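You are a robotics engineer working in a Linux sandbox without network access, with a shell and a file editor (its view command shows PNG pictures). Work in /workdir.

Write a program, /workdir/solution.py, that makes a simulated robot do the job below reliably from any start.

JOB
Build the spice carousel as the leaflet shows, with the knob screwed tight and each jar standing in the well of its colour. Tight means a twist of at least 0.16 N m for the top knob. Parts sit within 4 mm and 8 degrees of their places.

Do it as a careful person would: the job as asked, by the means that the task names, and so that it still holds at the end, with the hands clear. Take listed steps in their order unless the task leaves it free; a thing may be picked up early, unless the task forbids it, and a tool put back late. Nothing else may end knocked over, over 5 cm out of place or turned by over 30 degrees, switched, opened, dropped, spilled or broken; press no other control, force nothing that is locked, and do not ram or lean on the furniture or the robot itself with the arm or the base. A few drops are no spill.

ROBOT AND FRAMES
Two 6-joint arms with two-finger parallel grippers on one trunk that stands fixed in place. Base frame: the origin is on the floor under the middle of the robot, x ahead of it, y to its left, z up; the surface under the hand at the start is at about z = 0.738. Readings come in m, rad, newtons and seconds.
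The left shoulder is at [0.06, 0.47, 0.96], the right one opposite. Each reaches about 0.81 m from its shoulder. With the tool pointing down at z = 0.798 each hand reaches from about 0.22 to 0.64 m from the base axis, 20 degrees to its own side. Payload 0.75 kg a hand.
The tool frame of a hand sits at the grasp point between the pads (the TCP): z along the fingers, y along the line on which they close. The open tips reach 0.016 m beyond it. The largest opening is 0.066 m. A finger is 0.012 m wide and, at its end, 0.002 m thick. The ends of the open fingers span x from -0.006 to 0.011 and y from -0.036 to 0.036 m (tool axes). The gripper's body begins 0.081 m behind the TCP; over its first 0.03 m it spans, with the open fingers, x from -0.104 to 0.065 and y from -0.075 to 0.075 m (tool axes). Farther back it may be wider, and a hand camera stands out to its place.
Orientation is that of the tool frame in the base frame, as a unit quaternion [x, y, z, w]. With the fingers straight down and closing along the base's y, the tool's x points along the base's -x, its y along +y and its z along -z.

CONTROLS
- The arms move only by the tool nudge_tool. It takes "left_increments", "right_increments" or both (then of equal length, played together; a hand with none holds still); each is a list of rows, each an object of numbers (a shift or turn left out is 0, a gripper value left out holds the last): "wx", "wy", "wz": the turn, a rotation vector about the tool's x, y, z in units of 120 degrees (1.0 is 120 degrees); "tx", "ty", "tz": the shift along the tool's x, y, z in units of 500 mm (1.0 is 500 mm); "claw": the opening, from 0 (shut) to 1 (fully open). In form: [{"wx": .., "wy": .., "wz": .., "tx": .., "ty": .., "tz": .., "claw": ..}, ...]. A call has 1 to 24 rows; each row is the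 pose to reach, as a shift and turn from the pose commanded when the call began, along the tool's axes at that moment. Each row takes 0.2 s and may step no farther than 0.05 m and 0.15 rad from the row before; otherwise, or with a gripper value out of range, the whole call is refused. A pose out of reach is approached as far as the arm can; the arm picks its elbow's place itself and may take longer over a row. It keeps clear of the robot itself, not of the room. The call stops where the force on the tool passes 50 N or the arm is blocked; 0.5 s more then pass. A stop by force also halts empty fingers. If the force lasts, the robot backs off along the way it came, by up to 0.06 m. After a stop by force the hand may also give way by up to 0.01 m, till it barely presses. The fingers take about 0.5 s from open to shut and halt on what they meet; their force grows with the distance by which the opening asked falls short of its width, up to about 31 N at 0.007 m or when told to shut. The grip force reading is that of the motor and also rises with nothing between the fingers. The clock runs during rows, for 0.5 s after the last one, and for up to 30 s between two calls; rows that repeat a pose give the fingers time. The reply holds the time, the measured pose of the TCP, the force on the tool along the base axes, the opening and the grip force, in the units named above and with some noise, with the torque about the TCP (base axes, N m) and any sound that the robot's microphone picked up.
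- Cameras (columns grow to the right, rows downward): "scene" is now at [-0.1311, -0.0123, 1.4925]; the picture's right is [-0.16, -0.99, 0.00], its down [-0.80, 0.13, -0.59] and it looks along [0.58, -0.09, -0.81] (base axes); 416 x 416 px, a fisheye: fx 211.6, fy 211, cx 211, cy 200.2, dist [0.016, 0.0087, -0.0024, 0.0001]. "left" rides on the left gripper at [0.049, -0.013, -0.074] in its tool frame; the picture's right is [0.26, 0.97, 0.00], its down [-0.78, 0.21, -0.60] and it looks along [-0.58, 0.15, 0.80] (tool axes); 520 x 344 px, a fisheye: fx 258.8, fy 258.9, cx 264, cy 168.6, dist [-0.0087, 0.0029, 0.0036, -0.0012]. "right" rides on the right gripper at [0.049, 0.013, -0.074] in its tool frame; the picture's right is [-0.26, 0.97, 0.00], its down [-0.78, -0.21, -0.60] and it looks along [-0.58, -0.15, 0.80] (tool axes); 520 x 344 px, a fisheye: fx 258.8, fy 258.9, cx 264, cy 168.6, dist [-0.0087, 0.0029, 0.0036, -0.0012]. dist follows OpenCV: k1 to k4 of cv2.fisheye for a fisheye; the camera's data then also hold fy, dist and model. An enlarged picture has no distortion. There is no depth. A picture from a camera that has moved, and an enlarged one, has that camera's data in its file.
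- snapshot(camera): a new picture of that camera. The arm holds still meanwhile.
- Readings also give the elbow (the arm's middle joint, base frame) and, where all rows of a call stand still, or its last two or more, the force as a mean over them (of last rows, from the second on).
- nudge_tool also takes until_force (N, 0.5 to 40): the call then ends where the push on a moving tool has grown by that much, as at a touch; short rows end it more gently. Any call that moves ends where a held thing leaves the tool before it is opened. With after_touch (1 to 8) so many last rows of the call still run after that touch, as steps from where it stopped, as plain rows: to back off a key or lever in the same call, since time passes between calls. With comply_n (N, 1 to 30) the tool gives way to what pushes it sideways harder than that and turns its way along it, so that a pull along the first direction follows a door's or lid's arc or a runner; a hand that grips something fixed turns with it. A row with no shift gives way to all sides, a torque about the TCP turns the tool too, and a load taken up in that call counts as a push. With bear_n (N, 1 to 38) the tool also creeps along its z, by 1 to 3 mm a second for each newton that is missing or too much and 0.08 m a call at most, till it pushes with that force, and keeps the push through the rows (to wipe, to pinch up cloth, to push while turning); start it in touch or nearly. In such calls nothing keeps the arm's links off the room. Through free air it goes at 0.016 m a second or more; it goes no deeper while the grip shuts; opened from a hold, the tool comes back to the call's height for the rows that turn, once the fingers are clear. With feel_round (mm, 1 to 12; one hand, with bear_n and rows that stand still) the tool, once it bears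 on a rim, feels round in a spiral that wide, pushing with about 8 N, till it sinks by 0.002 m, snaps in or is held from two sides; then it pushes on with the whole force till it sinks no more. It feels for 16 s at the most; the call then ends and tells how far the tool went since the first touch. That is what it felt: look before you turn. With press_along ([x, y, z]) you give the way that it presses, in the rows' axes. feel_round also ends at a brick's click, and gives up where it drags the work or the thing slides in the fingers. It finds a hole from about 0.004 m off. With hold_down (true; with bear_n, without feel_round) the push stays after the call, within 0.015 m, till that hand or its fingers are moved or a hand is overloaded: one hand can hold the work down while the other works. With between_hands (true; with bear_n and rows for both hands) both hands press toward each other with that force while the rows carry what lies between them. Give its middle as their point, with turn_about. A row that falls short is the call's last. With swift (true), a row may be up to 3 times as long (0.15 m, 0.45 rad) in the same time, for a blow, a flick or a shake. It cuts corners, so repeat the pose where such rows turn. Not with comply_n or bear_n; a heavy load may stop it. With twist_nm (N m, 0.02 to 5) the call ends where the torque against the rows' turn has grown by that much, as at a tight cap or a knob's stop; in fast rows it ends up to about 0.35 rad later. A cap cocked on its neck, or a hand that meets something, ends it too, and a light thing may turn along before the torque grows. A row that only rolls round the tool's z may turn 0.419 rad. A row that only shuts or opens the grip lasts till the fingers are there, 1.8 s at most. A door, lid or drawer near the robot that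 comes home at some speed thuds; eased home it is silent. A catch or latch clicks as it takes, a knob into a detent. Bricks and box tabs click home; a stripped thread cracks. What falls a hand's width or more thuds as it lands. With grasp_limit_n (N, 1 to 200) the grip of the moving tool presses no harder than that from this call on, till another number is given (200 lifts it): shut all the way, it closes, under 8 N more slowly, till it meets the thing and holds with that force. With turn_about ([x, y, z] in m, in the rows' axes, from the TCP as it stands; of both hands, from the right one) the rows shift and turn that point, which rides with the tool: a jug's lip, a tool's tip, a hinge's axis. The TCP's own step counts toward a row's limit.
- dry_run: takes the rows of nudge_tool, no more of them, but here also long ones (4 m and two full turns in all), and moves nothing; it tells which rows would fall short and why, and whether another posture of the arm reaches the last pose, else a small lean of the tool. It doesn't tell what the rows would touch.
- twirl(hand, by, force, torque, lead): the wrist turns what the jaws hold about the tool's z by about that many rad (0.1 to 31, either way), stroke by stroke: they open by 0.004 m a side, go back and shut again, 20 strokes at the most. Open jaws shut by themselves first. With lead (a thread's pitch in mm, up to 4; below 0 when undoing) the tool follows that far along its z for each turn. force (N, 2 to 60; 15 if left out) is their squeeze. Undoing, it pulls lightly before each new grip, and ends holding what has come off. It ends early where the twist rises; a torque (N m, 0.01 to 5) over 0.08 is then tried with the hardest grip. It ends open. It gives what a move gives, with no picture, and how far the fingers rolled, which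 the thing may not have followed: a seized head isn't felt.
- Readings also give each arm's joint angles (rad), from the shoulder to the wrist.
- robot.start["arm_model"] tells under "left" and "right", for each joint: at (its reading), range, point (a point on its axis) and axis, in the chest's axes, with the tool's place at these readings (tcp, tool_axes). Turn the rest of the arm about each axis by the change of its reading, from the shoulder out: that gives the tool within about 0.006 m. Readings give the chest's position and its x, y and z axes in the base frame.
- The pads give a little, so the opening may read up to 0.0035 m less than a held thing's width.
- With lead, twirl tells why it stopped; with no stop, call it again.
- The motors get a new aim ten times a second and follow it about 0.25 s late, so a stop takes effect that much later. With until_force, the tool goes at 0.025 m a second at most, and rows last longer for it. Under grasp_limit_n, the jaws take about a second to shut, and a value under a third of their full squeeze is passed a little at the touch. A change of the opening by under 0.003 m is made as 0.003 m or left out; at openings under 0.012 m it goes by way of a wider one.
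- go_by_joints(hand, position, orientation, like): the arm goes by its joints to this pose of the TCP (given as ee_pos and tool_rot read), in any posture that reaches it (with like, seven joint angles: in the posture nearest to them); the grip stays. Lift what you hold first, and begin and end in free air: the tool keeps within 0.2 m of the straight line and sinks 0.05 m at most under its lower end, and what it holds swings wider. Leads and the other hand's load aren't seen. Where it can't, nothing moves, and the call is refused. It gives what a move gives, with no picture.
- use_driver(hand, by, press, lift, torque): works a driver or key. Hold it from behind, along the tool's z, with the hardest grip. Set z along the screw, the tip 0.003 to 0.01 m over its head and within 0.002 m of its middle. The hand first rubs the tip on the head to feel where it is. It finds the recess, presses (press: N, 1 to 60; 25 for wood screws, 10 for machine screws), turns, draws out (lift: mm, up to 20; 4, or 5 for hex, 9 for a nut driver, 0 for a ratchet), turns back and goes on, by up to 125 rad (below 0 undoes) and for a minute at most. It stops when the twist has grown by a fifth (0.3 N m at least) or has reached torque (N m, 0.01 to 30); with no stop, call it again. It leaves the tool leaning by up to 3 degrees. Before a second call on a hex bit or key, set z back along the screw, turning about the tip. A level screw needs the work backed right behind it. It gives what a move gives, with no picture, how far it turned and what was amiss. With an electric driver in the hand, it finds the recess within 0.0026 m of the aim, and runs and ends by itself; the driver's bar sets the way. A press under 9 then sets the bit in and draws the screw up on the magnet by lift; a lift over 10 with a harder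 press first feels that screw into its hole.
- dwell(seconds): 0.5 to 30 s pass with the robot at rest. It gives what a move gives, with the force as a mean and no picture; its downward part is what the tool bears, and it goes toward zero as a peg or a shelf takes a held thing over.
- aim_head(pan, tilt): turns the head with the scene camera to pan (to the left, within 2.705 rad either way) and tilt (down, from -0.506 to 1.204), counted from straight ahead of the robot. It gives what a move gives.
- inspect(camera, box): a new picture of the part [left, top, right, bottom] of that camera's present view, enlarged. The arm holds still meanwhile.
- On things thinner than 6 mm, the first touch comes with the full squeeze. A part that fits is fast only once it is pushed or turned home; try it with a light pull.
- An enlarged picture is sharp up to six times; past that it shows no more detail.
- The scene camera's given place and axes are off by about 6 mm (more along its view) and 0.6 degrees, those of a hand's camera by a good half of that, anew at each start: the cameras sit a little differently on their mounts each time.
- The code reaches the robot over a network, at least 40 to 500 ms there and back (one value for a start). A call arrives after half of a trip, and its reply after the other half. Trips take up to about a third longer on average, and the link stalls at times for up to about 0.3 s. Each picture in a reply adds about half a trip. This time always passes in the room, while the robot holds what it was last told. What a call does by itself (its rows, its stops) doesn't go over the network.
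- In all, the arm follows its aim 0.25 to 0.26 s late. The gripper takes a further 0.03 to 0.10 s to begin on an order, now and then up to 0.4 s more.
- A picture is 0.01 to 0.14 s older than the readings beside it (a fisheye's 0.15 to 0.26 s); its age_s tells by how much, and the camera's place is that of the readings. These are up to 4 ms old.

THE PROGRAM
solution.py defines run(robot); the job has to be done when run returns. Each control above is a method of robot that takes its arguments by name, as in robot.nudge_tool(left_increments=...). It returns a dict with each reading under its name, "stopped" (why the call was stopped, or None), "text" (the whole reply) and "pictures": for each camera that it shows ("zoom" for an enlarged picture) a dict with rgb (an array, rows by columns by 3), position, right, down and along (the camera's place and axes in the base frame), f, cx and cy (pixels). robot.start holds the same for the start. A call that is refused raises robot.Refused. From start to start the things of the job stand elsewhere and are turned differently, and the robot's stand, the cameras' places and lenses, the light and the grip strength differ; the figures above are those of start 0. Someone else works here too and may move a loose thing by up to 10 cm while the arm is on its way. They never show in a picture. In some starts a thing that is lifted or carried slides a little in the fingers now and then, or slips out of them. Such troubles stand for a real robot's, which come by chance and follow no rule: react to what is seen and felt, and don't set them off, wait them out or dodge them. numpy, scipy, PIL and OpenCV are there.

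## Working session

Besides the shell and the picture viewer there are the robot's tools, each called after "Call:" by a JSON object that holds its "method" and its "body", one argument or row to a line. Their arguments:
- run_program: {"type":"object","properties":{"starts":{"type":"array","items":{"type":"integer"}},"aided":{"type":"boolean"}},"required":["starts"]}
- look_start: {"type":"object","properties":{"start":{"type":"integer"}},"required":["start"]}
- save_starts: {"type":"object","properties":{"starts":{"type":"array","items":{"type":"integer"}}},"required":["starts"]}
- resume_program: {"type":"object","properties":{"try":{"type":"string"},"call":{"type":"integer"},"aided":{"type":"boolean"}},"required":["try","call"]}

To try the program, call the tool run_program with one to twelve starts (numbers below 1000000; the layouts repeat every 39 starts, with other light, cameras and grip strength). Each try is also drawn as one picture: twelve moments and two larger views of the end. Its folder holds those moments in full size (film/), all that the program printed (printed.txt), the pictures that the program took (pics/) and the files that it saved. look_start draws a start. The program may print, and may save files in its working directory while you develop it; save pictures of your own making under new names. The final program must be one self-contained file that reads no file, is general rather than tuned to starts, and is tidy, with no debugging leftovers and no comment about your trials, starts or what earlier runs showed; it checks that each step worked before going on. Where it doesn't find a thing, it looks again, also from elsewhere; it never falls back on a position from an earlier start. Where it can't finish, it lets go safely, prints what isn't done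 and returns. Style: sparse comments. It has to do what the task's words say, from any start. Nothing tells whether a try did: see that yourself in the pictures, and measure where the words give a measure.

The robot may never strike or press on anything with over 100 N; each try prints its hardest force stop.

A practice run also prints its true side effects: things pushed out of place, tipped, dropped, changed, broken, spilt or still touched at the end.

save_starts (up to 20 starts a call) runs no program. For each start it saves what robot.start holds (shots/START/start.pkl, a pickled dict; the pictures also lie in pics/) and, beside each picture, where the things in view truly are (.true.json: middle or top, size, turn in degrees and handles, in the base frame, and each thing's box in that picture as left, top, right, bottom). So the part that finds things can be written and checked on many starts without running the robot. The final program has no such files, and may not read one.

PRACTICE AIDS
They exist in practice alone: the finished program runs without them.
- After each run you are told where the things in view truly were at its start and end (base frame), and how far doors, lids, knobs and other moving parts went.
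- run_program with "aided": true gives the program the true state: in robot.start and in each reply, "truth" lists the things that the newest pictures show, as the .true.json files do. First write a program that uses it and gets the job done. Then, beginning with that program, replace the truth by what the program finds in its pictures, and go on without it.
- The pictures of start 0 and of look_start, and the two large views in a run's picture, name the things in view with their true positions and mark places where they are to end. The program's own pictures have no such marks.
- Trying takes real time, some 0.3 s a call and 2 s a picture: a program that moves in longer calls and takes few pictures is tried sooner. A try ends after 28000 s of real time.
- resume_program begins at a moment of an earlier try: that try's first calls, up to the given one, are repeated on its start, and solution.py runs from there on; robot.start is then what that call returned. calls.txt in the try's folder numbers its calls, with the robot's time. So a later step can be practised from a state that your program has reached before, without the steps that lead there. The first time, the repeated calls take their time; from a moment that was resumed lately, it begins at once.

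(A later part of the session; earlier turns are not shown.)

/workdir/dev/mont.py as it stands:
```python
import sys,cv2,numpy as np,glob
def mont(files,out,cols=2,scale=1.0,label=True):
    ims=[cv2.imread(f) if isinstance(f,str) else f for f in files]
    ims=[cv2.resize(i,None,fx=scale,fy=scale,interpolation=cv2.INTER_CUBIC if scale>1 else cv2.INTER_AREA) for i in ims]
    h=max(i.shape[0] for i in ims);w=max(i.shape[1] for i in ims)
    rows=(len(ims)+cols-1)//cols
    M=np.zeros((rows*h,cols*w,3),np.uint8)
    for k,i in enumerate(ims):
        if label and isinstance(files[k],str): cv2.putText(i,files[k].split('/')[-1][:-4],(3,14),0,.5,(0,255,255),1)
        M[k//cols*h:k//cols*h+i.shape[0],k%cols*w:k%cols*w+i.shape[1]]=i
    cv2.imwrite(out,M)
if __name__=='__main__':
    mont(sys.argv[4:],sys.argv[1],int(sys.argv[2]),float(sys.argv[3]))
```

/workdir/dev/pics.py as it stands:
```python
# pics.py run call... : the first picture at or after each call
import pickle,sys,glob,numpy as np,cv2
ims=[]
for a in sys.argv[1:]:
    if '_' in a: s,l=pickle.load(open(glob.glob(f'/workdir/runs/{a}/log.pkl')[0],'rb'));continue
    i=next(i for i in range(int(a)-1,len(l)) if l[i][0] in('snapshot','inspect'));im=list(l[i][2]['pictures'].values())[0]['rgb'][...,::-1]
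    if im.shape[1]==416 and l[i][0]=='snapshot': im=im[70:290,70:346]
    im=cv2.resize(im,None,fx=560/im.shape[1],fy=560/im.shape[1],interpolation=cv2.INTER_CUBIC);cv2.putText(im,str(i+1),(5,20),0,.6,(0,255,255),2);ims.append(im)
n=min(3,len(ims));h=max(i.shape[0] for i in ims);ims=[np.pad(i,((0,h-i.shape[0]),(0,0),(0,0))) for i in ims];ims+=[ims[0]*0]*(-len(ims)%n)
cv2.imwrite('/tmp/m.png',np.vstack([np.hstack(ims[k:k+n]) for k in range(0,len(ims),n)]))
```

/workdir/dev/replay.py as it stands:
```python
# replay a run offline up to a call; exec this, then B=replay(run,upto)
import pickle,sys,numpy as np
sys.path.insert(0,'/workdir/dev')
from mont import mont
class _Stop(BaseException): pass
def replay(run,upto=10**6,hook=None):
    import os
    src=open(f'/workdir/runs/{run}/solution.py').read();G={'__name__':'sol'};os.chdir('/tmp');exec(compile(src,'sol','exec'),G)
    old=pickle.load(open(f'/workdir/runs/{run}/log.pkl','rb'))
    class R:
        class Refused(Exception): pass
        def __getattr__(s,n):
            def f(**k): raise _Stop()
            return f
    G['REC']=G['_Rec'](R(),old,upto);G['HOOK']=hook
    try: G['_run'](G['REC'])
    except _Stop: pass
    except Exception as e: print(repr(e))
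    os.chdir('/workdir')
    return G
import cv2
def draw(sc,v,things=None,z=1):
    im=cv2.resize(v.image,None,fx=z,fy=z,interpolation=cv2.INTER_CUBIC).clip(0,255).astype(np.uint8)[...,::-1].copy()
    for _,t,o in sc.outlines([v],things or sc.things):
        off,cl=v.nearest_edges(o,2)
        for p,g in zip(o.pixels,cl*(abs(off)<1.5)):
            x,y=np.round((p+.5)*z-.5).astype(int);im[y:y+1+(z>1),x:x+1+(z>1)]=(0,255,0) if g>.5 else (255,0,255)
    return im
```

```bash
cd /workdir; cat src/p2_vision*
```

```text
# ---------------------------------------------------------------- pictures

Outline = namedtuple('Outline', 'points pixels normals share')


def sample(image, pixels):
    grid = pixels.reshape(len(pixels), -1, 2).astype(np.float32)
    values = cv2.remap(image, grid, None, cv2.INTER_LINEAR, borderMode=cv2.BORDER_REPLICATE)
    return values.reshape(pixels.shape[:-1] + (-1,))


def given_pose(picture):
    axes = np.column_stack([picture['right'], picture['down'], picture['along']])
    return pose(picture['position'], Rotation.from_matrix(axes).as_rotvec())


class View(Frame):
    """A picture. Its parent is where the calibration puts the camera."""

    def __init__(self, picture, rig, joints=None, blocks=()):
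        super().__init__(Frame())
        self.rig, self.joints, self.given = rig, joints, given_pose(picture)
        self.focal = np.array([picture['f'], picture.get('fy', picture['f'])])
        self.centre = np.array([picture['cx'], picture['cy']])
        self.lens = picture.get('dist')
        self.image = cv2.GaussianBlur(picture['rgb'].astype(np.float32), (0, 0), 0.7)
        self.size = np.array(self.image.shape[1::-1])
        self.fields = {}
        self.recalibrate()
        self.screens = [ConvexHull(apply(inv(self.pose), block)).equations for block in blocks]

    def recalibrate(self):
        self.parent.local = self.rig.camera_pose(self, self.rig.error)

    def rig_jacobian(self):
        step = 1e-6
        errors = self.rig.error + step * np.eye(len(self.rig.error))
        moves = self.rig.camera_pose(self, errors) @ inv(self.parent.local)
        return np.hstack([origin(moves), turn_of(moves)]).T / step

    def project(self, points):
        seen = (points - self.at) @ self.pose[:3, :3]
        if self.lens is None:
            return self.centre + self.focal * seen[..., :2] / np.maximum(seen[..., 2:], 1e-4)
        angle = np.minimum(np.arctan2(norm(seen[..., :2], axis=-1), seen[..., 2]), 1.6)
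        radius = angle * np.polyval(np.r_[self.lens[::-1], 1], angle ** 2)
        return self.centre + self.focal * unit(seen[..., :2]) * radius[..., None]

    def on_plane(self, pixels, z):
        flat = (pixels - self.centre) / self.focal
        if self.lens is not None:
            angles = np.linspace(0, 1.4, 200)
            radii = angles * np.polyval(np.r_[self.lens[::-1], 1], angles ** 2)
            flat = unit(flat) * np.tan(np.interp(norm(flat, axis=-1, keepdims=True), radii, angles))
        ray = flat @ self.pose[:3, :2].T + axis_of(self.pose)
        return self.at + ray * (z - self.at[2]) / np.minimum(ray[..., 2:], -1e-3)

    def inside(self, pixels):
        framed = ((pixels > 3) & (pixels < self.size - 4)).all(-1)
        return framed if self.lens is None else framed & (norm((pixels - self.centre) / self.focal, axis=-1) < 1.02)

    def screened(self, points):
        """Which points the robot itself hides."""
        rays, out = apply(inv(self.pose), points), np.zeros(len(points), bool)
        for planes in self.screens:
            slope = rays @ planes[:, :3].T + 1e-12
            cut = (1.2 * MM - planes[:, 3]) / slope
            out |= np.where(slope < 0, cut, 0).max(1) < np.minimum(np.where(slope > 0, cut, 1).min(1), 1)
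        return out

    def edge_field(self, blur):
        """Edge directions as doubled angles, of length near 1 on any clear edge."""
        if blur not in self.fields:
            if blur:
                self.fields[blur] = cv2.GaussianBlur(self.edge_field(0), (0, 0), blur)
            else:
                gx, gy = (cv2.Sobel(self.image, -1, *order) / 8 for order in ((1, 0), (0, 1)))
                xx, yy, xy = (gx * gx).sum(2), (gy * gy).sum(2), (gx * gy).sum(2)
                power = xx + yy
                floor = 6 + 4 * np.median(power) + 0.3 * cv2.dilate(power, np.ones((5, 5)))
                field = 1.3 * np.dstack([xx - yy, 2 * xy]) / (power + floor)[..., None]
                self.fields[0] = field * self.inside(np.dstack(np.meshgrid(*map(np.arange, self.size))))[..., None]
        return self.fields[blur]

    def nearest_edges(self, outline, window):
        """How far along its normal each outline point finds an edge, and how clear that is."""
        steps = np.arange(-window - 1.5, window + 1.51, 0.5)
        line = outline.pixels[:, None] + steps[:, None] * outline.normals[:, None]
        along = outline.normals[:, None, ::-1] * [1, -1]
        profile = sum(sample(self.image, line + k * along) for k in (-1, 0, 1)) / 3
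        slope = cv2.GaussianBlur(norm(profile[:, 2:] - profile[:, :-2], axis=2), (5, 1), 0.8)
        before, here, after, steps = slope[:, :-2], slope[:, 1:-1], slope[:, 2:], steps[2:-2]
        merit = ((here > before) & (here >= after)) * np.sqrt(here) * np.exp(-(steps / window) ** 2)
        best = np.arange(len(merit)), merit.argmax(1)
        curve = np.minimum(before[best] - 2 * here[best] + after[best], -1e-6)
        offset = steps[best[1]] + np.clip(0.25 * (before[best] - after[best]) / curve, -0.5, 0.5)
        found = outline.pixels + offset[:, None] * outline.normals
        aligned = (sample(self.edge_field(0), found) * doubled(outline.normals)).sum(1)
        return offset, (merit[best] > 0) * np.clip(2.5 * aligned - 0.5, 0, 1)


def doubled(normals):
    return np.column_stack([normals[:, 0] ** 2 - normals[:, 1] ** 2, 2 * normals[:, 0] * normals[:, 1]])


class Scene:
    """What is known of the table and the kit, and the means to fit that to pictures."""

    def __init__(self):
        self.table = Frame(local=pose(0.74 * Z))
        self.parts = {kind: Thing(kind) for kind in TUBES if kind != 'jar'}
        self.jars = {colour: Thing('jar', colour) for colour in LOWER + UPPER}
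        self.kit = list(self.parts.values()) + list(self.jars.values())
        self.foot, self.leaflet = self.parts['foot'], Leaflet()
        self.random = np.random.default_rng(0)

    @property
    def things(self):
        return [thing for thing in self.kit + [self.leaflet] if thing.known]

    @property
    def mm(self):
        return self.foot.scale * MM

    def set_scale(self, scale):
        for thing in self.kit:
            thing.scale = scale

    def riding(self, frame):
        return [thing for thing in self.things if frame in thing.lineage()]

    def others(self, frame):
        return [thing for thing in self.things if frame not in thing.lineage()]

    def support_of(self, thing):
        if thing.colour:
            return self.parts['large tray' if thing.colour in LOWER else 'small tray']
        return self.foot

    def seat_of(self, thing):
        support = self.support_of(thing)
        if thing.colour:
            return origin(support.pose @ pose((WELLS[support.kind][thing.colour] + WELL_FLOOR * Z) * self.mm))
        below = STACK[:STACK.index(thing.kind)]
        return support.at + (FOOT_TOP * self.mm + sum(self.parts[kind].height for kind in below)) * Z

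    def mouth_of(self, thing):
        """Where a thing first meets its well or the rod."""
        if thing.colour:
            return self.seat_of(thing) + (WELL_RIM - WELL_FLOOR) * self.mm * Z
        return self.foot.top

    def trays_on(self, frame):
        return [thing for thing in self.riding(frame) if thing.kind in WELLS]

    def freedom(self, thing, slip, rise=0):
        """The doubts of a thing that may have slid by `slip` mm, and of the trays that turn on it."""
        doubts = {thing: spread(slip, rise, yaw=5)[[2, 1, 0, 5, 4, 3]] if thing.lying else spread(slip, rise)}
        for tray in self.trays_on(thing):
            doubts[tray] = doubts.get(tray, 0) + spread(yaw=4)
        return doubts

    def hidden(self, points, eye, things):
        out = np.zeros(len(points), bool)
        rays = unit(points - eye)
        for thing in things:
            to = thing.middle - eye
            near = ~out & (to @ to - (rays @ to) ** 2 < thing.bulk ** 2)
            if near.any():
                out[near] = thing.hides(points[near], eye)
        return out

    def visible(self, view, points, thing):
        seen = view.inside(view.project(points))
        if seen.any():
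            others = [thing] + [other for other in self.things if other is not thing]
            seen[seen] = ~(view.screened(points[seen]) | self.hidden(points[seen], view.at, others))
        return seen

    def outline(self, view, thing, alone=False):
        frame, eye = thing.pose, view.at
        spacing = max(3 * norm(thing.middle - eye) / view.focal[0], 1.2 * MM)
        points, tangents = thing.outline(apply(inv(frame), eye[None])[0], spacing)
        points, tangents = apply(frame, points), tangents @ frame[:3, :3].T
        seen = ~thing.hides(points, eye) if alone else self.visible(view, points, thing)
        points, pixels = points[seen], view.project(points[seen])
        along = unit(view.project(points + 1e-4 * tangents[seen]) - pixels)
        return Outline(points, pixels, along[:, ::-1] * [1, -1], seen.mean())

    def outlines(self, views, things):
        for view, thing in itertools.product(views, things):
            margin = 1.5 * view.focal[0] * thing.bulk / norm(thing.middle - view.at)
            if (abs(view.project(thing.middle) - view.size / 2) < view.size / 2 + margin).all():
                outline = self.outline(view, thing)
                if len(outline.points) > 5:
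                    yield view, thing, outline

    def match(self, views, things):
        """The share of the visible outline that lies on edges, and how much outline is visible."""
        hits, share = [], 0.0
        for view, _, outline in self.outlines(views, things):
            offset, clear = view.nearest_edges(outline, 2)
            hits.append(clear * (abs(offset) < 1.5))
            share += outline.share
        return (np.concatenate(hits).mean() if hits else 0.0), share

    def search(self, views, frame, doubt, things=None):
        """Moves a thing's or a view's frame, within about its doubt, to where the outlines fit best."""
        seen = {}
        for view, _, outline in self.outlines(views, things or self.riding(frame)):
            seen.setdefault(view, []).append(np.hstack([outline.points, doubled(outline.normals)]))
        if not seen:
            return
        seen = {view: self.random.permutation(np.vstack(rows))[:160] for view, rows in seen.items()}
        count = 200 * int(np.count_nonzero(doubt))
        tries = self.random.normal(size=(3 * count, 6)) * doubt
        tries[0] = 0
        for blur, shrink in ((2.5, 0.4), (1.5, 0.2), (1.5, 0.1), (0, 0.05), (0, 0)):
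            moves = pose(tries[:, :3], tries[:, 3:])
            moves = frame.pose @ (inv(moves) if frame in views else moves) @ inv(frame.pose)
            score = sum((sample(view.edge_field(blur), view.project(apply(moves, rows[:, :3]))) * rows[:, 3:]).sum((1, 2))
                        for view, rows in seen.items())
            best = tries[np.argsort(0.15 * ((tries / (doubt + 1e-9)) ** 2).sum(1) - score)[:count // 20]]
            tries = np.vstack([best, np.repeat(best, 20, 0) + self.random.normal(size=(count, 6)) * doubt * shrink])
        frame.local = frame.local @ pose(best[0, :3], best[0, 3:])

    def fit(self, views, things, doubts, windows=(4, 3, 2, 1.5), rigs=(), scale_doubt=0.0):
        """Least squares on the edges, for the frames in `doubts`, the errors of `rigs` and the kit's scale."""
        priors = {**doubts, **{rig: rig.error_doubt for rig in rigs}, 'scale': np.array([scale_doubt])}
        ends = np.cumsum([len(prior) for prior in priors.values()])
        slots = {key: slice(end - len(prior), end) for (key, prior), end in zip(priors.items(), ends)}
        sigma = np.concatenate(list(priors.values())) + 1e-12
        state = np.zeros(len(sigma))
        for rig in rigs:
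            state[slots[rig]] = rig.error
        for view in set(views) & set(doubts):
            state[slots[view]] = np.r_[origin(view.local), turn_of(view.local)]
        state /= sigma
        for window in windows:
            rig_moves = {view: view.rig_jacobian() for view in views if view.rig in rigs}
            blocks = []
            for view, thing, outline in self.outlines(views, things):
                chain = np.zeros((7, len(sigma)))
                chain[6, slots['scale']] = 1
                for sign, frames in ((1, thing.lineage()), (-1, view.lineage())):
                    for frame in set(frames) & set(doubts):
                        chain[:6, slots[frame]] += sign * frame.adjoint()
                if view in rig_moves:
                    chain[:6, slots[view.rig]] = -rig_moves[view]
                nudged = view.project(outline.points + 1e-6 * np.eye(3)[:, None])
                pull = ((nudged - outline.pixels) * outline.normals).sum(2).T / 1e-6
                slopes = np.column_stack([pull, np.cross(outline.points, pull), ((outline.points - thing.at) * pull).sum(1)])
                offset, clear = view.nearest_edges(outline, window)
                blocks.append((slopes, chain * sigma, offset, clear / (1 + (0.4 * MM * norm(pull, axis=1)) ** 2)))
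            step = np.zeros(len(sigma))
            for softness in (1.0, 0.6, 0.4, 0.3, 0.3):
                trust = np.ones(len(sigma))
                for view in set(rig_moves) & set(doubts):
                    trust[slots[view]] = 1 / (1 + ((state + step)[slots[view]] ** 2).sum() / 20)
                normal, gradient = np.diag(trust), -trust * state
                for slopes, chain, offset, weight in blocks:
                    weight = weight / (1 + ((offset - slopes @ (chain @ step)) / (softness * window)) ** 2)
                    normal += chain.T @ (slopes.T * weight @ slopes) @ chain
                    gradient += chain.T @ (slopes.T @ (weight * offset))
                step = np.linalg.solve(normal, gradient)
            state += step
            step *= sigma
            for frame in doubts:
                frame.local = frame.local @ pose(*step[slots[frame]].reshape(2, 3))
            for rig in rigs:
                rig.error = rig.error + step[slots[rig]]
            for view in rig_moves:
                view.recalibrate()
            self.set_scale(self.foot.scale * (1 + step[-1]))
```

```bash
cd /workdir; cat src/p4_robot*; grep -n "MATCH" src/p3* | head -3; cat dev/slips.py dev/tr.sh
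```

```text
# ---------------------------------------------------------------- driving the robot

class Link:
    """The robot and its newest readings."""

    def __init__(self, robot):
        self.robot, self.readings = robot, dict(robot.start)

    def call(self, control, **arguments):
        try:
            reply = getattr(self.robot, control)(**arguments)
        except self.robot.Refused as refusal:
            raise Trouble(f'{control} was refused: {refusal}') from refusal
        self.readings.update(reply)
        return reply


class Camera:
    """A camera with the errors of whatever carries it."""

    def look(self):
        self.wide = self.view_of(self.link.call('snapshot', camera=self.name)['pictures'][self.name])
        return self.wide

    def enlarge(self, point, radius):
        """An enlarged picture of a ball in the last full one."""
        wide = self.wide
        half = int(np.clip(wide.focal[0] * np.arctan2(radius, norm(point - wide.at)), 22, 160))
        left, top = np.clip(wide.project(point) - half, 0, wide.size - 2 * half).astype(int).tolist()
        reply = self.link.call('inspect', camera=self.name, box=[left, top, left + 2 * half, top + 2 * half])
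        return self.view_of(reply['pictures']['zoom'])


class Head(Camera):
    name = 'scene'
    error_doubt = spread(6, 10, 0.6, 0.6)

    def __init__(self, link, arms):
        self.link, self.arms, self.error = link, arms, np.zeros(6)

    def camera_pose(self, view, error):
        return view.given @ pose(error[..., :3], error[..., 3:])

    def view_of(self, picture):
        return View(picture, self, blocks=[block for arm in self.arms for block in arm.hand() + arm.limbs()])


class Lag:
    """Learns how far each joint rests from its aim, by its load and the way it came."""
    noise = np.array([1, 1.2, 1.5, 3, 3, 3]) * 1e-3

    def __init__(self):
        self.weights = np.array([[0, -3, 0, 0], [8, -3, 1.7, -1.7], [8, -4, 0, 0],
                                 [0, -2, 0, 0], [2, -3, 0, 0], [0, -3, 0, 0]]) * 1e-3
        self.doubt = np.tile(np.diag([3e-3, 2e-3, 7e-4, 7e-4]) ** 2, (6, 1, 1))

    @staticmethod
    def features(joints, ways):
        loads = joint_loads(joints)
        return np.stack([np.ones_like(ways), ways, loads, ways * abs(loads)], -1)

    def __call__(self, joints, ways):
        return (self.features(joints, ways) * self.weights).sum(-1)

    def learn(self, joints, ways, lags, moved):
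        features, surprise = self.features(joints, ways), lags - self(joints, ways)
        self.doubt[:, 0, 0] += 5e-4 ** 2
        for k in np.flatnonzero(moved | (surprise * ways < 0)):
            reach = self.doubt[k] @ features[k]
            gain = reach / (features[k] @ reach + self.noise[k] ** 2)
            self.weights[k] += gain * surprise[k]
            self.doubt[k] -= np.outer(gain, reach)


class Arm(Frame, Camera):
    """As a frame, the true pose of the tool. The errors are those of the joints' zeros,
    their sag under load, the shoulder's place and the camera's seat."""
    error_doubt = np.r_[np.array([1.2, 1.2, 1.2, 3, 3, 3, 0, 0.05, 0.15, 0.3, 0.3, 0]) * DEG,
                        np.full(3, 6 * MM), spread(3, 4, 0.3, 0.3)]

    def __init__(self, link, name):
        super().__init__()
        self.link, self.name, self.side = link, name, 1 if name == 'right' else -1
        self.error, self.sunk, self.lag = np.zeros(len(self.error_doubt)), 0.0, Lag()
        self.error[7:9] = 0.02 * DEG, 0.15 * DEG
        self.shoulder = shoulder_of(self.side)
        self.mount = inv(self.read_pose()) @ given_pose(link.readings['pictures'][name])
        self.rest = inverse(self.side, pose(self.shoulder + [0.25, 0, 0.15], np.pi * Y))
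        self.lose_aim()

    def reading(self, what):
        return np.array(self.link.readings[f'{self.name}_{what}'])

    def read_pose(self):
        return pose(self.reading('ee_pos'), Rotation.from_quat(self.reading('tool_rot')).as_rotvec())

    def read(self):
        self.joints = inverse(self.side, self.read_pose())
        self.opening = float(self.reading('width'))
        self.local = self.tool_at(self.joints)

    def lose_aim(self):
        self.read()
        self.ways, self.aim_known = np.zeros(6), False
        self.aim = self.joints - self.lag(self.joints, self.ways)

    def sink(self, by):
        """Notes that, in its present posture, the hand is so much lower than was thought."""
        self.error[14] -= by
        self.sunk += by
        self.local = self.tool_at(self.joints)

    def tool_at(self, joints, error=None):
        error = self.error if error is None else error
        true = joints + error[..., :6] + error[..., 6:12] * joint_loads(joints)
        return shifted(forward(self.side, true)[2], error[..., 12:15])

    def joints_for(self, tool):
        joints = inverse(self.side, shifted(tool, -self.error[12:15])) - self.error[:6]
        return joints - self.error[6:12] * joint_loads(joints - self.error[6:12] * joint_loads(joints))

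    def reach(self, points):
        return norm((points - self.shoulder - self.error[12:15])[..., :2], axis=-1)

    def camera_pose(self, view, error):
        seat = inv(forward(self.side, view.joints)[2]) @ view.given
        return self.tool_at(view.joints, error) @ seat @ pose(error[..., 15:18], error[..., 18:])

    def hand(self):
        return [apply(self.pose, block) for block in hand_blocks(self.side, round(self.opening / MM))]

    def limbs(self):
        elbow, wrist, _ = forward(self.side, self.joints + self.error[:6])
        cube = box(*[(-40, 40)] * 3)
        return [np.vstack([elbow + cube, end + cube]) for end in (self.shoulder, wrist)]

    def view_of(self, picture):
        return View(picture, self, self.joints, self.hand()[:-1])

    def act(self, control, **arguments):
        reply = self.link.call(control, **arguments)
        self.read()
        if reply['stopped']:
            self.lose_aim()
            raise Trouble(f'the {self.name} arm stopped: {reply["stopped"]}')
        self.aim_known &= 'out of reach' not in reply['text']
        return reply

    def look(self):
        self.act('dwell', seconds=0.8)
        return super().look()

    def send(self, aims, claw=None, **options):
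        for first in range(0, len(aims), 24):
            part = aims[first:first + 24]
            moves = inv(forward(self.side, self.aim)[2]) @ forward(self.side, part)[2]
            values = np.hstack([origin(moves) / 0.5, turn_of(moves) / (120 * DEG)])
            rows = [dict(zip(('tx', 'ty', 'tz', 'wx', 'wy', 'wz'), row)) for row in values.tolist()]
            if claw is not None:
                rows[0]['claw'] = claw
            self.act('nudge_tool', **{f'{self.name}_increments': rows}, **options)
            self.aim = part[-1]

    def follow(self, legs, pace=0.028, touching=False, press=0.0, **options):
        """Goes along legs of joint angles by `pace` metres a row, with the joints' lag made up for."""
        path = self.joints[None]
        for leg in legs:
            path = np.vstack([path, paced(self.side, np.vstack([path[-1], leg]), pace, 0.1)])
        path = path[1:]
        aims, ways, turned_at = [], self.ways, path[0]
        for here, there in zip(path, path[1:]):
            onward = np.where(abs(there - here) > 4e-4, np.sign(there - here), ways)
            if (onward != ways)[:3].any() and pace < 0.02:
                aims.append(here - self.lag(here, onward))
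            ways, turned_at = onward, np.where(onward != ways, here, turned_at)
            aims.append(there - self.lag(there, ways))
        aims = np.vstack([self.aim, aims - press * yield_per_newton(self.side, np.array(aims))])
        aims = [paced(self.side, aims[k:k + 2], 0.045, 0.135)[1:] for k in range(len(aims) - 1)]
        self.send(np.vstack(aims), **options)
        self.ways, moved = ways, (self.joints - turned_at) * ways > 2e-3
        if touching:
            return
        if self.aim_known:
            self.lag.learn(self.joints, ways, self.joints - self.aim, moved)
        else:
            self.aim = np.where(moved, self.joints - self.lag(self.joints, ways), self.aim)

    def line(self, goal):
        """Joint angles along the straight way to this pose of the tool, as near as the joints allow."""
        move = inv(self.pose) @ goal
        shares = np.linspace(0, 1, 2 + int(norm(origin(move)) / 0.01 + norm(turn_of(move)) / 0.05))[1:, None]
        return within_stops(self.joints_for(self.pose @ pose(shares * origin(move), shares * turn_of(move))))

    def slide(self, goal, pace=0.008, touching=False):
        self.follow([self.line(goal)], pace, touching)

    def haul(self, goal, lift):
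        """Drags a heavy thing while bearing `lift` newtons of it, aiming ahead by as much as the joints give way."""
        start, way, lead = self.pose, self.miss(goal), np.zeros(3)
        self.relax(-lift)
        for share in np.r_[np.arange(0, 1, 0.01 / norm(way))[1:], np.ones(8)]:
            tool = shifted(start, share * way)
            joints = within_stops(self.joints_for(shifted(tool, lead)))
            aim = joints - self.lag(joints, self.ways) + lift * yield_per_newton(self.side, joints)
            self.send(paced(self.side, np.array([self.aim, aim]), 0.005, 0.1)[1:])
            miss = self.miss(tool) * [1, 1, 0]
            if share == 1 and norm(miss) < 5 * MM:
                return
            lead = np.clip(lead + min(0.4 * norm(miss), 6 * MM) * unit(miss), -0.06, 0.06)

    def miss(self, goal, point=PAD):
        return (apply(goal, point[None]) - apply(self.pose, point[None]))[0]

    def trim(self, point, shift):
        """Shifts a point of the tool a little sideways by the waist and the wrist, which stick least."""
        shares = np.array([0.4, 0, 0, 1, 1, 0])
        spots = apply(self.tool_at(self.joints + 1e-6 * np.eye(7, 6)), point[None])[:, 0, :2]
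        slopes = (spots[:6] - spots[6]).T / 1e-6 * shares
        self.follow([self.joints + shares * np.linalg.solve(slopes.T @ slopes + 1e-3 * np.eye(6), shift[:2] @ slopes)])

    def settle(self, goal, across, along, point=PAD, tries=3):
        """Goes on till this point of the tool is so near its goal, across and along the vertical."""
        self.slide(goal)
        for _ in range(tries):
            miss = self.miss(goal, point)
            if abs(miss[2]) > along or norm(miss[:2]) > 4 * MM:
                self.slide(goal)
            elif norm(miss[:2]) > across:
                self.trim(point, miss)
        if norm(self.miss(goal, point) * [1, 1, 0.5]) > 5 * MM:
            raise Trouble(f'the {self.name} hand is held up')

    def relax(self, press=0.0):
        """Stops pushing on whatever the hand touches, but for this force downward."""
        self.ways = np.zeros(6)
        self.follow([self.joints], touching=True, press=press)

    def spin(self, to, step, **options):
        """Turns the last joint alone, clockwise for a growing angle; tells whether a twist stopped it."""
        aims = np.tile(self.aim, (2 + int(abs(self.side * to - self.aim[5]) / step), 1))
        aims[:, 5] = np.linspace(self.aim[5], self.side * to, len(aims))
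        try:
            self.send(aims[1:], **options)
        except Trouble as trouble:
            if 'torque grew' not in str(trouble):
                raise
            self.aim = self.joints
            return True
        return False

    def turn_on(self, by):
        """Turns clockwise a little, and returns the twist that the wrist then bears."""
        self.spin(self.side * self.aim[5] + by, 0.015)
        self.act('dwell', seconds=0.8)
        return self.reading('torque')[2]

    def set_opening(self, opening):
        self.send(np.tile(self.aim, (3, 1)), float(np.clip(opening / FULL_OPENING, 0, 1)))

    def find_aim(self):
        """Gives the motors a known aim again; the hand has to be in free air."""
        tool = forward(self.side, self.aim)[2]
        self.act('go_by_joints', hand=self.name, position=origin(tool).tolist(),
                 orientation=Rotation.from_matrix(tool[:3, :3]).as_quat().tolist(),
                 like=np.insert(self.aim, 2, 0).tolist())
        self.aim_known = True


def within_stops(joints):
    return joints.clip(JOINT_LOW - 0.08, JOINT_HIGH + 0.015)


def paced(side, corners, shift, turn):
    """A path of joint angles cut into even steps of at most this shift and turn."""
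    fine = np.vstack([np.linspace(here, there, 2 + int(abs(there - here).max() / 0.05))[:-1]
                      for here, there in zip(corners, corners[1:])] + [corners[-1]])
    tools = forward(side, fine)[2]
    moves = inv(tools[:-1]) @ tools[1:]
    costs = np.max([norm(origin(moves), axis=1) / shift, norm(turn_of(moves), axis=1) / turn,
                    abs(np.diff(fine, axis=0)).max(1) / turn], 0)
    spent = np.r_[0, np.cumsum(costs + 1e-9)]
    steps = np.linspace(0, spent[-1], 2 + int(spent[-1]))
    return np.column_stack([np.interp(steps, spent, joint) for joint in fine.T])


8:CLEAR_MATCH, SURE_MATCH, FAIR_MATCH, FAINT_MATCH = 0.75, 0.66, 0.5, 0.35
9:FIND_MATCH = {'foot': 0.62, 'large tray': 0.56, 'small tray': 0.56, 'jar': 0.75, 'column': 0.8, 'knob': 0.7, 'bearing': 0.66}
178:            if scene.match(views, [foot])[0] > SURE_MATCH:
import pickle,sys,glob,re,numpy as np
np.set_printoptions(precision=3,suppress=True,linewidth=200)
for f in sorted(sum((glob.glob(f'/workdir/runs/{p}/trace.txt') for p in sys.argv[1:]),[])):
    L=list(open(f));log=None
    for i,l in enumerate(L):
        if 'TROUBLE' in l and ('left the' in l):
            g=[x for x in L[:i] if ' grip ' in x][-1];st=[x for x in L[:i] if re.search(' (insert|set_down|work_down|slide_down|grip) ',x)][-1]
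            if '_down' in st and 'set_' not in st: continue
            log=log or pickle.load(open(f.replace('trace.txt','log.pkl'),'rb'))[1];n=int(l.split()[0]);arm='left' if ' left ' in g else 'right'
            fo=[x for x in L[i:] if 'FOUND' in x or 'MISS' in x]
            print(f.split('/')[-2],n,' '.join(g.split()[2:-2]),'|',st.split()[1],re.search(r'\[.*\]',st)[0],'| hand',np.array([e[2][arm+'_ee_pos'] for e in log[:n] if arm+'_ee_pos' in e[2]][-1]),'|',' '.join(fo[0].split('|')[0].split()[1:]) if fo else '')
#!/bin/bash
# tr.sh run [from] [to]
awk -v a=${2:-0} -v b=${3:-99999} '$1>=a && $1<=b' /workdir/runs/$1*/trace.txt | grep -v 'track s ok' | sed 's/large tray/LT/g;s/small tray/ST/g;s/ tilt 0.0//g;s/ yaw -\?0.0//g;s/ jar//g' | cut -c1-${W:-150}
```

```bash
cd /workdir; W=170 dev/tr.sh 043_start22 1024 1046 | head -50; ls dev/cases
```

```text
1025   track l ok m 0.96 sh 1.0 ; pink [0.9 -0.1 1.5] h 1.5 |T [-1.4 -1.4 3.9] 0
1026   settle 1 [0. -1.7 -1.5]
1028   track l ok m 0.95 sh 1.0 ; pink [0.5 -0. 0.4] h 0.4 |T [-0.9 -1.4 2.9] 0
1029   settle 1 [-0.1 0.6 -0.1]
1030   settle 1 [-0.1 0.5 -0.9]
1031   shut 0.0422 32.6
1034  track l ok m 0.66 sh 0.8 ; pink [0.3 1.3 -0.2] tilt 1.5 h 21.4 |T [-1.8 -1.8 16.8] 1
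1034  insert pink left lean 14 at [0.316, -0.003, 0.871] cost 0.1
1035   SOUND heard: thud, thud
1035   TROUBLE the left arm stopped: stopped in row 18 (left hand): the held thing left the tool; the commanded pose is now the measured one
1035 recover
1038  slide [0.4 0.5 2.2] F [-0.2 -0.6 -5.]
1038  survey
035_start0.pkl
036_start3.pkl
036_start4.pkl
036_start5.pkl
036_start7.pkl
037_start2.pkl
037_start3.pkl
037_start6.pkl
037_start8.pkl
037_start9.pkl
038_start13.pkl
039_start13.pkl
039_start14.pkl
039_start16.pkl
039_start17.pkl
```

```bash
cd /workdir; (timeout 550 python3 dev/mkcases.py 043_start22 2>&1 | tail -2); python3 dev/pics.py 043_start22 1028 1034 2>&1 | tail -2; cat dev/slid.py
```

```text
import pickle,sys,glob,re,numpy as np
ms={}
for f in sorted(sum((glob.glob(f'/workdir/runs/{p}/trace.txt') for p in sys.argv[1:]),[])):
    cur=None;last=None
    for l in open(f):
        m=re.search(r'track [lr] (\S+) m (\S+) .*; ([a-z ]+) (\[.*?\]) .* h (\S+) \|T \[(.*?)\] (\d+)',l)
        if m and ' foot ' not in l:
            T=np.array(m[6].split(),float)
            if cur is not None: cur.append((float(m[2]),m[4],m[5],(T-base).round(0).astype(int).tolist(),m[7]))
            last=T;name=m[3]
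        if cur is not None and re.search('TROUBLE| settle | slide ',l):
            if any(c[0]<.72 or np.abs(c[3]).max()>6 or np.abs(np.array(c[1][1:-1].split(),float)).max()>3 for c in cur) or 'TROUBLE' in l: print(f.split('/')[-2].replace('_start','.'),l.split()[0],name,*[' '.join(map(str,c))+';' for c in cur],'LEFT'*('TROUBLE' in l))
            elif cur: ms.setdefault(name.split()[-1],[]).append(min(c[0] for c in cur))
            cur=None
        if ' shut ' in l: cur=[];base=last
for k,v in ms.items(): print(k,len(v),np.percentile(v,[0,2,10,50]))
```

```bash
cd /workdir; ls -la dev/cases | tail -3; cat dev/replay.py; cat dev/trace.py | head -80
```

```text
-rw-r--r-- 1 agent agent  68715069 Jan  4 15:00 039_start14.pkl
-rw-r--r-- 1 agent agent  90140138 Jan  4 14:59 039_start16.pkl
-rw-r--r-- 1 agent agent  62302761 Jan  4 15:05 039_start17.pkl
# replay a run offline up to a call; exec this, then B=replay(run,upto)
import pickle,sys,numpy as np
sys.path.insert(0,'/workdir/dev')
from mont import mont
class _Stop(BaseException): pass
def replay(run,upto=10**6,hook=None):
    import os
    src=open(f'/workdir/runs/{run}/solution.py').read();G={'__name__':'sol'};os.chdir('/tmp');exec(compile(src,'sol','exec'),G)
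    old=pickle.load(open(f'/workdir/runs/{run}/log.pkl','rb'))
    class R:
        class Refused(Exception): pass
        def __getattr__(s,n):
            def f(**k): raise _Stop()
            return f
    G['REC']=G['_Rec'](R(),old,upto);G['HOOK']=hook
    try: G['_run'](G['REC'])
    except _Stop: pass
    except Exception as e: print(repr(e))
    os.chdir('/workdir')
    return G
import cv2
def draw(sc,v,things=None,z=1):
    im=cv2.resize(v.image,None,fx=z,fy=z,interpolation=cv2.INTER_CUBIC).clip(0,255).astype(np.uint8)[...,::-1].copy()
    for _,t,o in sc.outlines([v],things or sc.things):
        off,cl=v.nearest_edges(o,2)
        for p,g in zip(o.pixels,cl*(abs(off)<1.5)):
            x,y=np.round((p+.5)*z-.5).astype(int);im[y:y+1+(z>1),x:x+1+(z>1)]=(0,255,0) if g>.5 else (255,0,255)
    return im

# ---- dev trace
_NAMES={'carousel foot':'foot','thrust bearing':'bearing','wooden column':'column','large carousel tray':'large tray','small carousel tray':'small tray','top knob':'knob'}
_NAMES.update({s+' jar':c+' jar' for s,c in zip('paprika turmeric oregano cumin ginger cayenne sumac cloves nutmeg'.split(),LOWER+UPPER)})
_TF=None;_DEPTH=[0];HOOK=None
def _tr(*a):
    global _TF
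    _TF=_TF or open('trace.txt','w')
    print(len(REC.log),' '*_DEPTH[0]+' '.join(' '.join(map(str,a)).split()).replace('[ ','[').replace(' ]',']'),file=_TF,flush=True)
def _truth(t):
    for k,v in REC.truth.items():
        if _NAMES.get(k)==getattr(t,'name','-'): return f"|T {((t.middle-v['centre'])*1e3).round(1)} {v['tilt']}"
    return ''
def _desc(x):
    if isinstance(x,(Thing,Arm)): return x.name
    if isinstance(x,Hold): return f'{x.thing.name} {x.arm.name} lean {x.lean/DEG:.0f} at {origin(x.place).round(3).tolist()} cost {x.cost:.1f}'
    return ''
def _wrap(cls,name):
    f=getattr(cls,name,None)
    if not f: return
    def g(s,*a,**k):
        _tr(name,*map(_desc,a));_DEPTH[0]+=1
        try: return f(s,*a,**k)
        except Trouble as e:
            if not getattr(e,'told',0): e.told=1;_tr('TROUBLE',e)
            raise
        finally: _DEPTH[0]-=1
    setattr(cls,name,g)
for _n in 'first_survey survey grip set_down clear_away place_foot insert slide_down work_down screw_down bring recover'.split(): _wrap(Builder,_n)
_track=Looker.track
def _track2(s,views,doubts,*a,**k):
    b={f:f.pose for f in doubts};r=_track(s,views,doubts,*a,**k);m=s.scene.match(views,s.scene.riding(next(iter(doubts))))
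    _tr('track','+'.join(sorted({v.rig.name[0] for v in views})),'ok' if r else 'LOST','m %.2f sh %.1f'%m,*[f"; {getattr(f,'name','-')} {((f.at-origin(b[f]))*1e3).round(1)} yaw {turn_of(f.pose@inv(b[f]))[2]/DEG:.1f} tilt {tilt_of(f.pose)/DEG:.1f} h {(f.at[2]-s.scene.table.at[2])*1e3:.1f} "+_truth(f) for f in doubts])
    if HOOK: HOOK(s,views,doubts)
    return r
Looker.track=_track2
_follow=Arm.follow
def _follow2(s,legs,pace=0.028,touching=False,press=0.0,**k):
    _follow(s,legs,pace,touching,press,**k)
    if touching and s.ways.any(): _tr('slide',(s.miss(s.tool_at(np.atleast_2d(legs[-1])[-1]),PAD)*1e3).round(1),'F',s.reading('wrist_force'),press or '',*[f'h {(t.at[2]-B.scene.table.at[2])*1e3:.1f} '+_truth(t) for t in B.scene.riding(s)[:1]])
Arm.follow=_follow2
_settle=Arm.settle
def _settle2(s,goal,across,along,point=PAD,*a,**k):
    n=len(REC.log);r=_settle(s,goal,across,along,point,*a,**k);_tr('settle',len(REC.log)-n,(s.miss(goal,point)*1e3).round(1));return r
Arm.settle=_settle2
_open=Arm.set_opening
def _open2(s,o,**k):
    _open(s,o,**k)
    if o==0:_tr('shut',s.opening,s.reading('gripper_force'))
Arm.set_opening=_open2
_init=Builder.__init__
def _init2(s,r):
    global B
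    B=s;_init(s,r)
Builder.__init__=_init2
_spin=Arm.spin
def _spin2(s,to,step,**k):
    r=_spin(s,to,step,**k);T=REC.truth
    if step>0.02 and step<0.3:_tr('spin',step,r,'%.2f'%(s.side*s.joints[5]),'F',s.reading('wrist_force')[2],'M',s.reading('torque')[2],*([(np.round(np.array(T[n]['centre'])*1e3).astype(int).tolist(),T[n]['yaw'],T[n]['tilt']) for n in('top knob','carousel foot')] if T else []))
    return r
Arm.spin=_spin2
_review=Looker.review
def _review2(s,views):
    _tr('review',*['%s %.2f/%.1f'%(t.name[:3],*s.scene.match(views,s.scene.riding(t))) for t in s.scene.kit if t.known]);b={t:t.local for t in s.scene.kit if t.known}
    _review(s,views)
    for t in s.scene.kit:
        if not t.known: _tr('MISSING',t.name)
        elif b.get(t) is not t.local: _tr('FOUND',t.name,t.at,'lying'*bool(t.lying),_truth(t))
Looker.review=_review2
_turn_on=Arm.turn_on
def _turn_on2(s,by):
    r=_turn_on(s,by);T=REC.truth
    _tr('turn_on',by,r,*([T[n]['yaw'] for n in('top knob','carousel foot')] if T else []));return r
Arm.turn_on=_turn_on2
_call=Link.call
def _call2(s,c,**k):
    r=_call(s,c,**k)
    for l in r['text'].split('\n'):
        if 'sound' in l or 'heard' in l or 'crack' in l or 'thud' in l: _tr('SOUND',l)
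    return r
```

View /tmp/m.png

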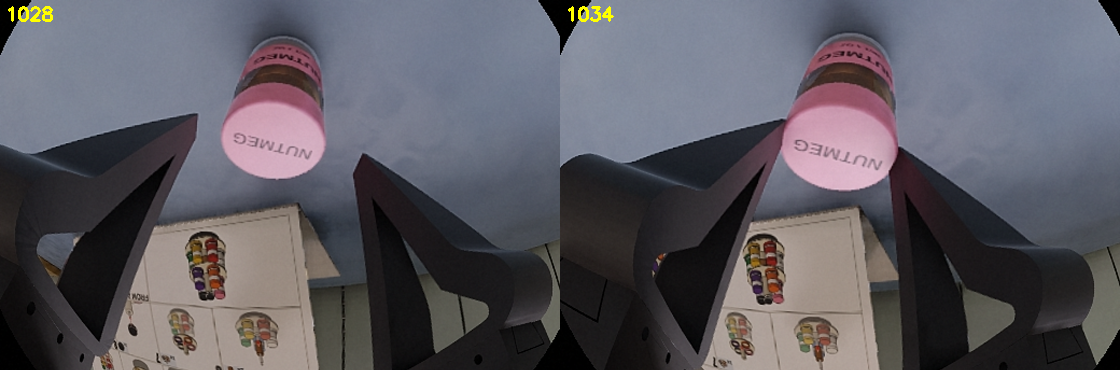

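```bash
cd /workdir; cat src/p5_planner*
```

```text
# ---------------------------------------------------------------- planning

# How high the fingertips stand on each kind of thing, mm.
TIP_HEIGHT = {'foot': 38, 'bearing': 1.8, 'large tray': 20, 'column': 45, 'small tray': 58, 'knob': 6, 'jar': 50}
LEANS = np.array([0, 14, 27, 38, 49, 56, 64, -14]) * DEG
CROSSWISE = np.array([77, 90, 105, 120, 135]) * DEG
STAND_OFF, LEAST_GAP, GOOD_GAP = 0.07, 0.004, 0.014
HOVER, LIFT = 0.015, 0.025
TAKE_SLACK, RELEASE_SLACK = 0.018, 0.011
NOTHING = np.zeros((0, 3))

Hold = namedtuple('Hold', 'cost thing arm lean tool place blockers swept')
Move = namedtuple('Move', 'cost take put')
Spot = namedtuple('Spot', 'cost at blockers ground')


def cheapest(options):
    return min(filter(None, options), key=lambda option: option.cost, default=None)


def backed(tool, by):
    return tool @ pose(np.multiply.outer(by, -Z))


def raised(frame, by):
    return shifted(frame, np.multiply.outer(by, Z))


def strain(joints):
    """How awkward a posture is; infinite where the arm cannot take it well."""
    margin = np.minimum(joints - JOINT_LOW, JOINT_HIGH - joints)
    cost = 0.5 * np.exp(-margin.clip(0) / 0.2).sum(-1) + 0.08 * (joints[..., [3, 5]] ** 2).sum(-1)
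    return np.where(margin.min(-1) > 0, cost, np.inf)


class Planner:
    def __init__(self, scene, arms):
        self.scene, self.arms = scene, arms
        self.borders, self.failed_holds, self.hemmed_in = None, [], Counter()

    def mark_table(self):
        """Takes the table to reach at least as far as the things on it."""
        feet = np.vstack([apply(thing.pose, thing.skin()) for thing in self.scene.things if not thing.lying])
        self.borders = ConvexHull(feet[:, :2]).equations

    def table_spots(self, radius):
        spots = np.array(list(itertools.product(*map(np.arange, *WORK_AREA, (0.012, 0.012)), self.scene.table.at[2:])))
        return spots[(spots[:, :2] @ self.borders[:, :2].T + self.borders[:, 2]).max(1) < -radius]

    def loose(self, thing):
        return thing.parent is self.scene.table and thing not in (self.scene.foot, self.scene.leaflet)

    def sweep(self, arm, joints, opening, load=NOTHING):
        """Points on the hand, its load and the underside of the forearm along these postures."""
        hand = apply(arm.tool_at(joints), np.vstack([hand_skin(arm.side, round(opening / MM)), load]))
        elbow, wrist, _ = forward(arm.side, joints + arm.error[:6])
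        shell = 0.04 * np.vstack([CIRCLE[::3], unit(CIRCLE[::3] - Z), -Z])
        forearm = np.linspace(wrist, elbow, 11)[:6, :, None] + shell
        return np.vstack([hand.reshape(-1, 3), forearm.reshape(-1, 3)])

    def gaps(self, points, things):
        """The room between the points and each thing, and lastly the table or the robot's own deck."""
        gaps = []
        for thing in things:
            near = points[abs(points[:, 1] - thing.middle[1]) < thing.bulk + 0.03]
            near = near[norm(near - thing.middle, axis=1) < thing.bulk + 0.03]
            gaps.append(thing.distance(near).min() if len(near) else 0.03)
        x, _, z = points.T
        return np.array(gaps + [min(z.min() - self.scene.table.at[2], np.maximum(x - DECK_FRONT, z - DECK_TOP).min())])

    def tools_on(self, thing, place, lean):
        """The tool's poses all round a thing at this place, leaning so far from its axis."""
        height = TIP_HEIGHT[thing.kind] * self.scene.mm + 6 * MM * (np.cos(lean) + abs(np.sin(lean)))
        tool = about(Y, np.pi - lean) @ pose(-PAD * (thing.kind != 'foot'))
        return place @ pose(height * Z) @ about(Z, np.arange(0, 360, 10) * DEG) @ tool

    def hold(self, arm, thing, place, lean, way, slack):
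        """The best way to stand the hand on a thing that comes or goes straight along `way`."""
        tools = self.tools_on(thing, place, lean)[:, None]
        empty = arm.joints_for(backed(tools, np.linspace(0, STAND_OFF, 4)))
        laden = arm.joints_for(shifted(tools, np.linspace(0, way, 2 + int(norm(way) / 0.03))))
        strains = np.hstack([strain(empty), strain(laden)]).max(1) + 0.3 * abs(lean - 20 * DEG)
        failed = [old for old in self.failed_holds if (old.thing, old.arm) == (thing, arm)]
        alike = [old for old in failed if old.lean == lean]
        if sum(norm(origin(old.place - place)) < 0.02 for old in alike) > 1 and self.loose(thing):
            return None
        strains += 0.2 * len(alike) ** 2 + 0.05 * len(failed) ** 2
        others, best = self.scene.others(thing), None
        for k in np.argsort(strains):
            if strains[k] >= (best.cost if best else np.inf):
                break
            swept = np.vstack([self.sweep(arm, empty[k], thing.grip_width + slack),
                               self.sweep(arm, laden[k, 1:], thing.grip_width)])
            *gaps, over_table = self.gaps(swept, others)
            blockers = [other for other, gap in zip(others, gaps) if gap < LEAST_GAP]
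            if over_table > MM and all(map(self.loose, blockers)):
                cost = strains[k] + 2 * np.clip(1 - min(gaps) / GOOD_GAP, 0, 1)
                cost += sum(3 + 40 * other.radius + 10 * self.hemmed_in[other] for other in blockers)
                best = cheapest([best, Hold(cost, thing, arm, lean, tools[k, 0], place, blockers, swept)])
        return best

    def takes(self, thing, place, leans=LEANS):
        holds = {(arm, lean): self.hold(arm, thing, place, lean, LIFT * Z, TAKE_SLACK) for arm in self.arms for lean in leans}
        return {way: hold for way, hold in holds.items() if hold}

    def puts(self, thing, place, rise, ways):
        holds = {(arm, lean): self.hold(arm, thing, place, lean, rise * Z, RELEASE_SLACK) for arm, lean in ways}
        return {way: hold for way, hold in holds.items() if hold}

    def drag(self, way):
        foot = self.scene.foot
        return cheapest(self.hold(arm, foot, foot.pose, lean, way, TAKE_SLACK) for arm in self.arms for lean in LEANS[4:6])

    def twist(self, arm, thing, place):
        """Angles that turn the held thing to and fro at this place, as far as the hand has room."""
        limits = []
        for turns in np.outer([1, -1], np.arange(4, 29, 4) * DEG):
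            joints = arm.joints_for(place @ about(Z, turns) @ inv(thing.local))
            others = [other for other in self.scene.others(arm) if other is not self.scene.foot]
            fits = [np.isfinite(strain(one)) and self.gaps(self.sweep(arm, one[None], arm.opening), others).min() > LEAST_GAP
                    for one in joints[1:]]
            limits.append(turns[(fits + [False]).index(False)])
        return np.interp(np.arange(17), [0, 4, 12, 16], [0, *limits, 0])

    @staticmethod
    def pair(takes, puts):
        return cheapest(Move(takes[way].cost + puts[way].cost, takes[way], puts[way]) for way in takes if way in puts)

    def free_spots(self, thing, keep_clear, stages):
        """Places on the table for a thing, the best first: near, roomy and in easy reach at each stage."""
        spots = self.table_spots(min(thing.radius, 0.045))
        low = keep_clear[keep_clear[:, 2] < self.scene.table.at[2] + thing.height + GOOD_GAP]
        taken = np.vstack([apply(other.pose, other.skin()) for other in self.scene.others(thing)])
        room, leeway = (cKDTree(points[:, :2]).query(spots[:, :2])[0] - (thing.bulk if thing.lying else thing.radius)
                        for points in (taken, low))
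        free = np.minimum(room, leeway) > GOOD_GAP
        cost = 0.5 * norm(spots - thing.at, axis=1) - 4 * room.clip(0, 0.07)
        for ways in stages:
            cost += 5 * np.min([abs(arm.reach(spots) - 0.43 - 0.2 * np.sin(lean)) - 0.12 for arm, lean in ways], 0).clip(0)
        chosen = []
        for spot in spots[free][np.argsort(cost[free])]:
            if len(chosen) < 12 and all(norm(spot - other) > 0.05 for other in chosen):
                chosen.append(spot)
        return [pose(spot) for spot in chosen]

    def aside(self, thing, keep_clear, onward=None, takes=None):
        """A move to a free spot; with `onward`, to one from which one of these holds can follow."""
        takes, moves = takes or self.takes(thing, thing.pose), []
        for place in self.free_spots(thing, keep_clear, filter(None, (takes, onward))):
            move = self.pair(takes, self.puts(thing, place, LIFT, takes))
            if move and onward:
                after = self.pair(self.takes(thing, place, {lean for _, lean in onward}), onward)
                move = after and move._replace(cost=move.cost + after.cost)
            if move and not move.put.blockers:
                moves.append(move)
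            if len(moves) == 2:
                break
        return cheapest(moves)

    def relay(self, thing, keep_clear, puts):
        """A move that lets one of these holds follow, or at least hands the thing to their arm."""
        any_lean = {(arm, lean): hold for (arm, _), hold in puts.items() for lean in LEANS}
        return self.aside(thing, keep_clear, puts) or self.aside(thing, keep_clear, any_lean)

    def lay_anew(self, thing, keep_clear):
        """A move that lays a fallen thing down again where it can be stood up."""
        takes = self.takes(thing, thing.pose, CROSSWISE)
        for spot, heading in itertools.product(self.free_spots(thing, keep_clear, []), bearing_of(CIRCLE[::3])):
            place = laid(origin(spot) + thing.radius * Z - thing.height / 2 * level(heading), heading)
            move = self.pair(takes, self.puts(thing, place, LIFT, takes))
            if move and not move.put.blockers and len(self.takes(thing, place)) > 1:
                return move
        return None

    def route(self, arm, goal):
        """Legs of joint angles from where the arm is to the goal, as low as keeps clear of everything."""
        held, others = self.scene.riding(arm), self.scene.others(arm)
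        load = np.vstack([NOTHING] + [apply(inv(arm.pose) @ thing.pose, thing.skin()) for thing in held])
        ends = np.array([arm.joints, goal])
        tools = arm.tool_at(ends)
        at_ends = self.gaps(self.sweep(arm, ends, arm.opening, load), others) - 2 * MM

        def clear(leg, room):
            swept = self.sweep(arm, paced(arm.side, leg, 0.015, 0.1), arm.opening, load)
            return (self.gaps(swept, others) >= np.minimum(at_ends, room)).all()

        def exits(tool, height, room):
            moves = np.vstack([0 * X, 0.06 * CIRCLE[::4]]) + max(height - origin(tool)[2], 0) * Z
            legs = (arm.joints_for(shifted(tool, np.linspace(0, move, 6))).clip(JOINT_LOW, JOINT_HIGH) for move in moves)
            return [leg for leg in legs if clear(leg, room)]

        for room, rise in itertools.product((0.022, 0.012, 0.005), (0, 0.04, 0.08, 0.13, 0.18, 0.24, 0.3)):
            firsts, lasts = (exits(tool, origin(tools)[:, 2].min() + rise, room) for tool in tools)
            for first, last in itertools.product(firsts[:1 if room > 0.02 else 4], lasts[:1 if rise < 0.08 else 7]):
                across = np.array([first[-1], last[-1]])
                if clear(across, room):
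                    return first, across, last[::-1]
        raise Trouble(f'the {arm.name} arm finds no free way')

    def stands_over(self, arm, spot):
        """Whether the hand could stand upright over the rod here, with some reach to spare."""
        over = spot + 0.025 * unit((spot - arm.shoulder) * [1, 1, 0]) + (self.scene.foot.height + HOVER) * Z
        return np.isfinite(strain(arm.joints_for(self.tools_on(self.scene.parts['knob'], pose(over), 0)))).mean() > 0.5

    def work_spots(self):
        """Places for the foot where one hand can turn the knob and the other reaches the rod too."""
        scene, foot, knob, options = self.scene, self.scene.foot, self.scene.parts['knob'], []
        spots = np.vstack([foot.at, self.table_spots(foot.radius - 0.01)])
        for spot in spots[scene.leaflet.distance(spots) > 0.1] if scene.leaflet.known else spots:
            near, far = sorted(self.arms, key=lambda arm: arm.reach(spot))
            if far.reach(spot) > 0.66 or not self.stands_over(near, spot):
                continue
            ground = np.vstack([*np.linspace(foot.at, spot, 20)[:, None] + foot.radius * CIRCLE, self.surround(spot)])
            blockers = [other for other in filter(self.loose, scene.kit) if other.distance(ground).min() < 0.01]
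            cost = norm(spot - foot.at) + 2.5 * far.reach(spot) + 0.15 * (near.reach(knob.at) > max(far.reach(knob.at), 0.58))
            cost += sum(0.03 + other.radius + self.hemmed_in[other] for other in blockers)
            options.append(Spot(cost, spot, blockers, ground))
        return sorted(options, key=lambda option: option.cost)

    def surround(self, spot):
        """Points that cover the ground which the carousel needs."""
        radius = self.scene.parts['large tray'].radius + 0.012
        return spot + np.vstack([share * radius * CIRCLE for share in (0.25, 0.5, 0.75, 1)])
```

```bash
cd /workdir; sed -i 's/old,10\*\*6);G\[.print.\]/old,int(os.environ.get("UPTO",10**6)));G["print"]/' dev/mkcases.py; grep -c UPTO dev/mkcases.py; (UPTO=1035 nohup python3 dev/mkcases.py 043_start22 > /tmp/mk.log 2>&1 &) ; (nohup python3 dev/mkcases.py 043_start24 043_start25 043_start26 > /tmp/mk2.log 2>&1 &); df -h /workdir | tail -1
```

```text
1
/dev/vda        252G   16G   66G  19% /
```

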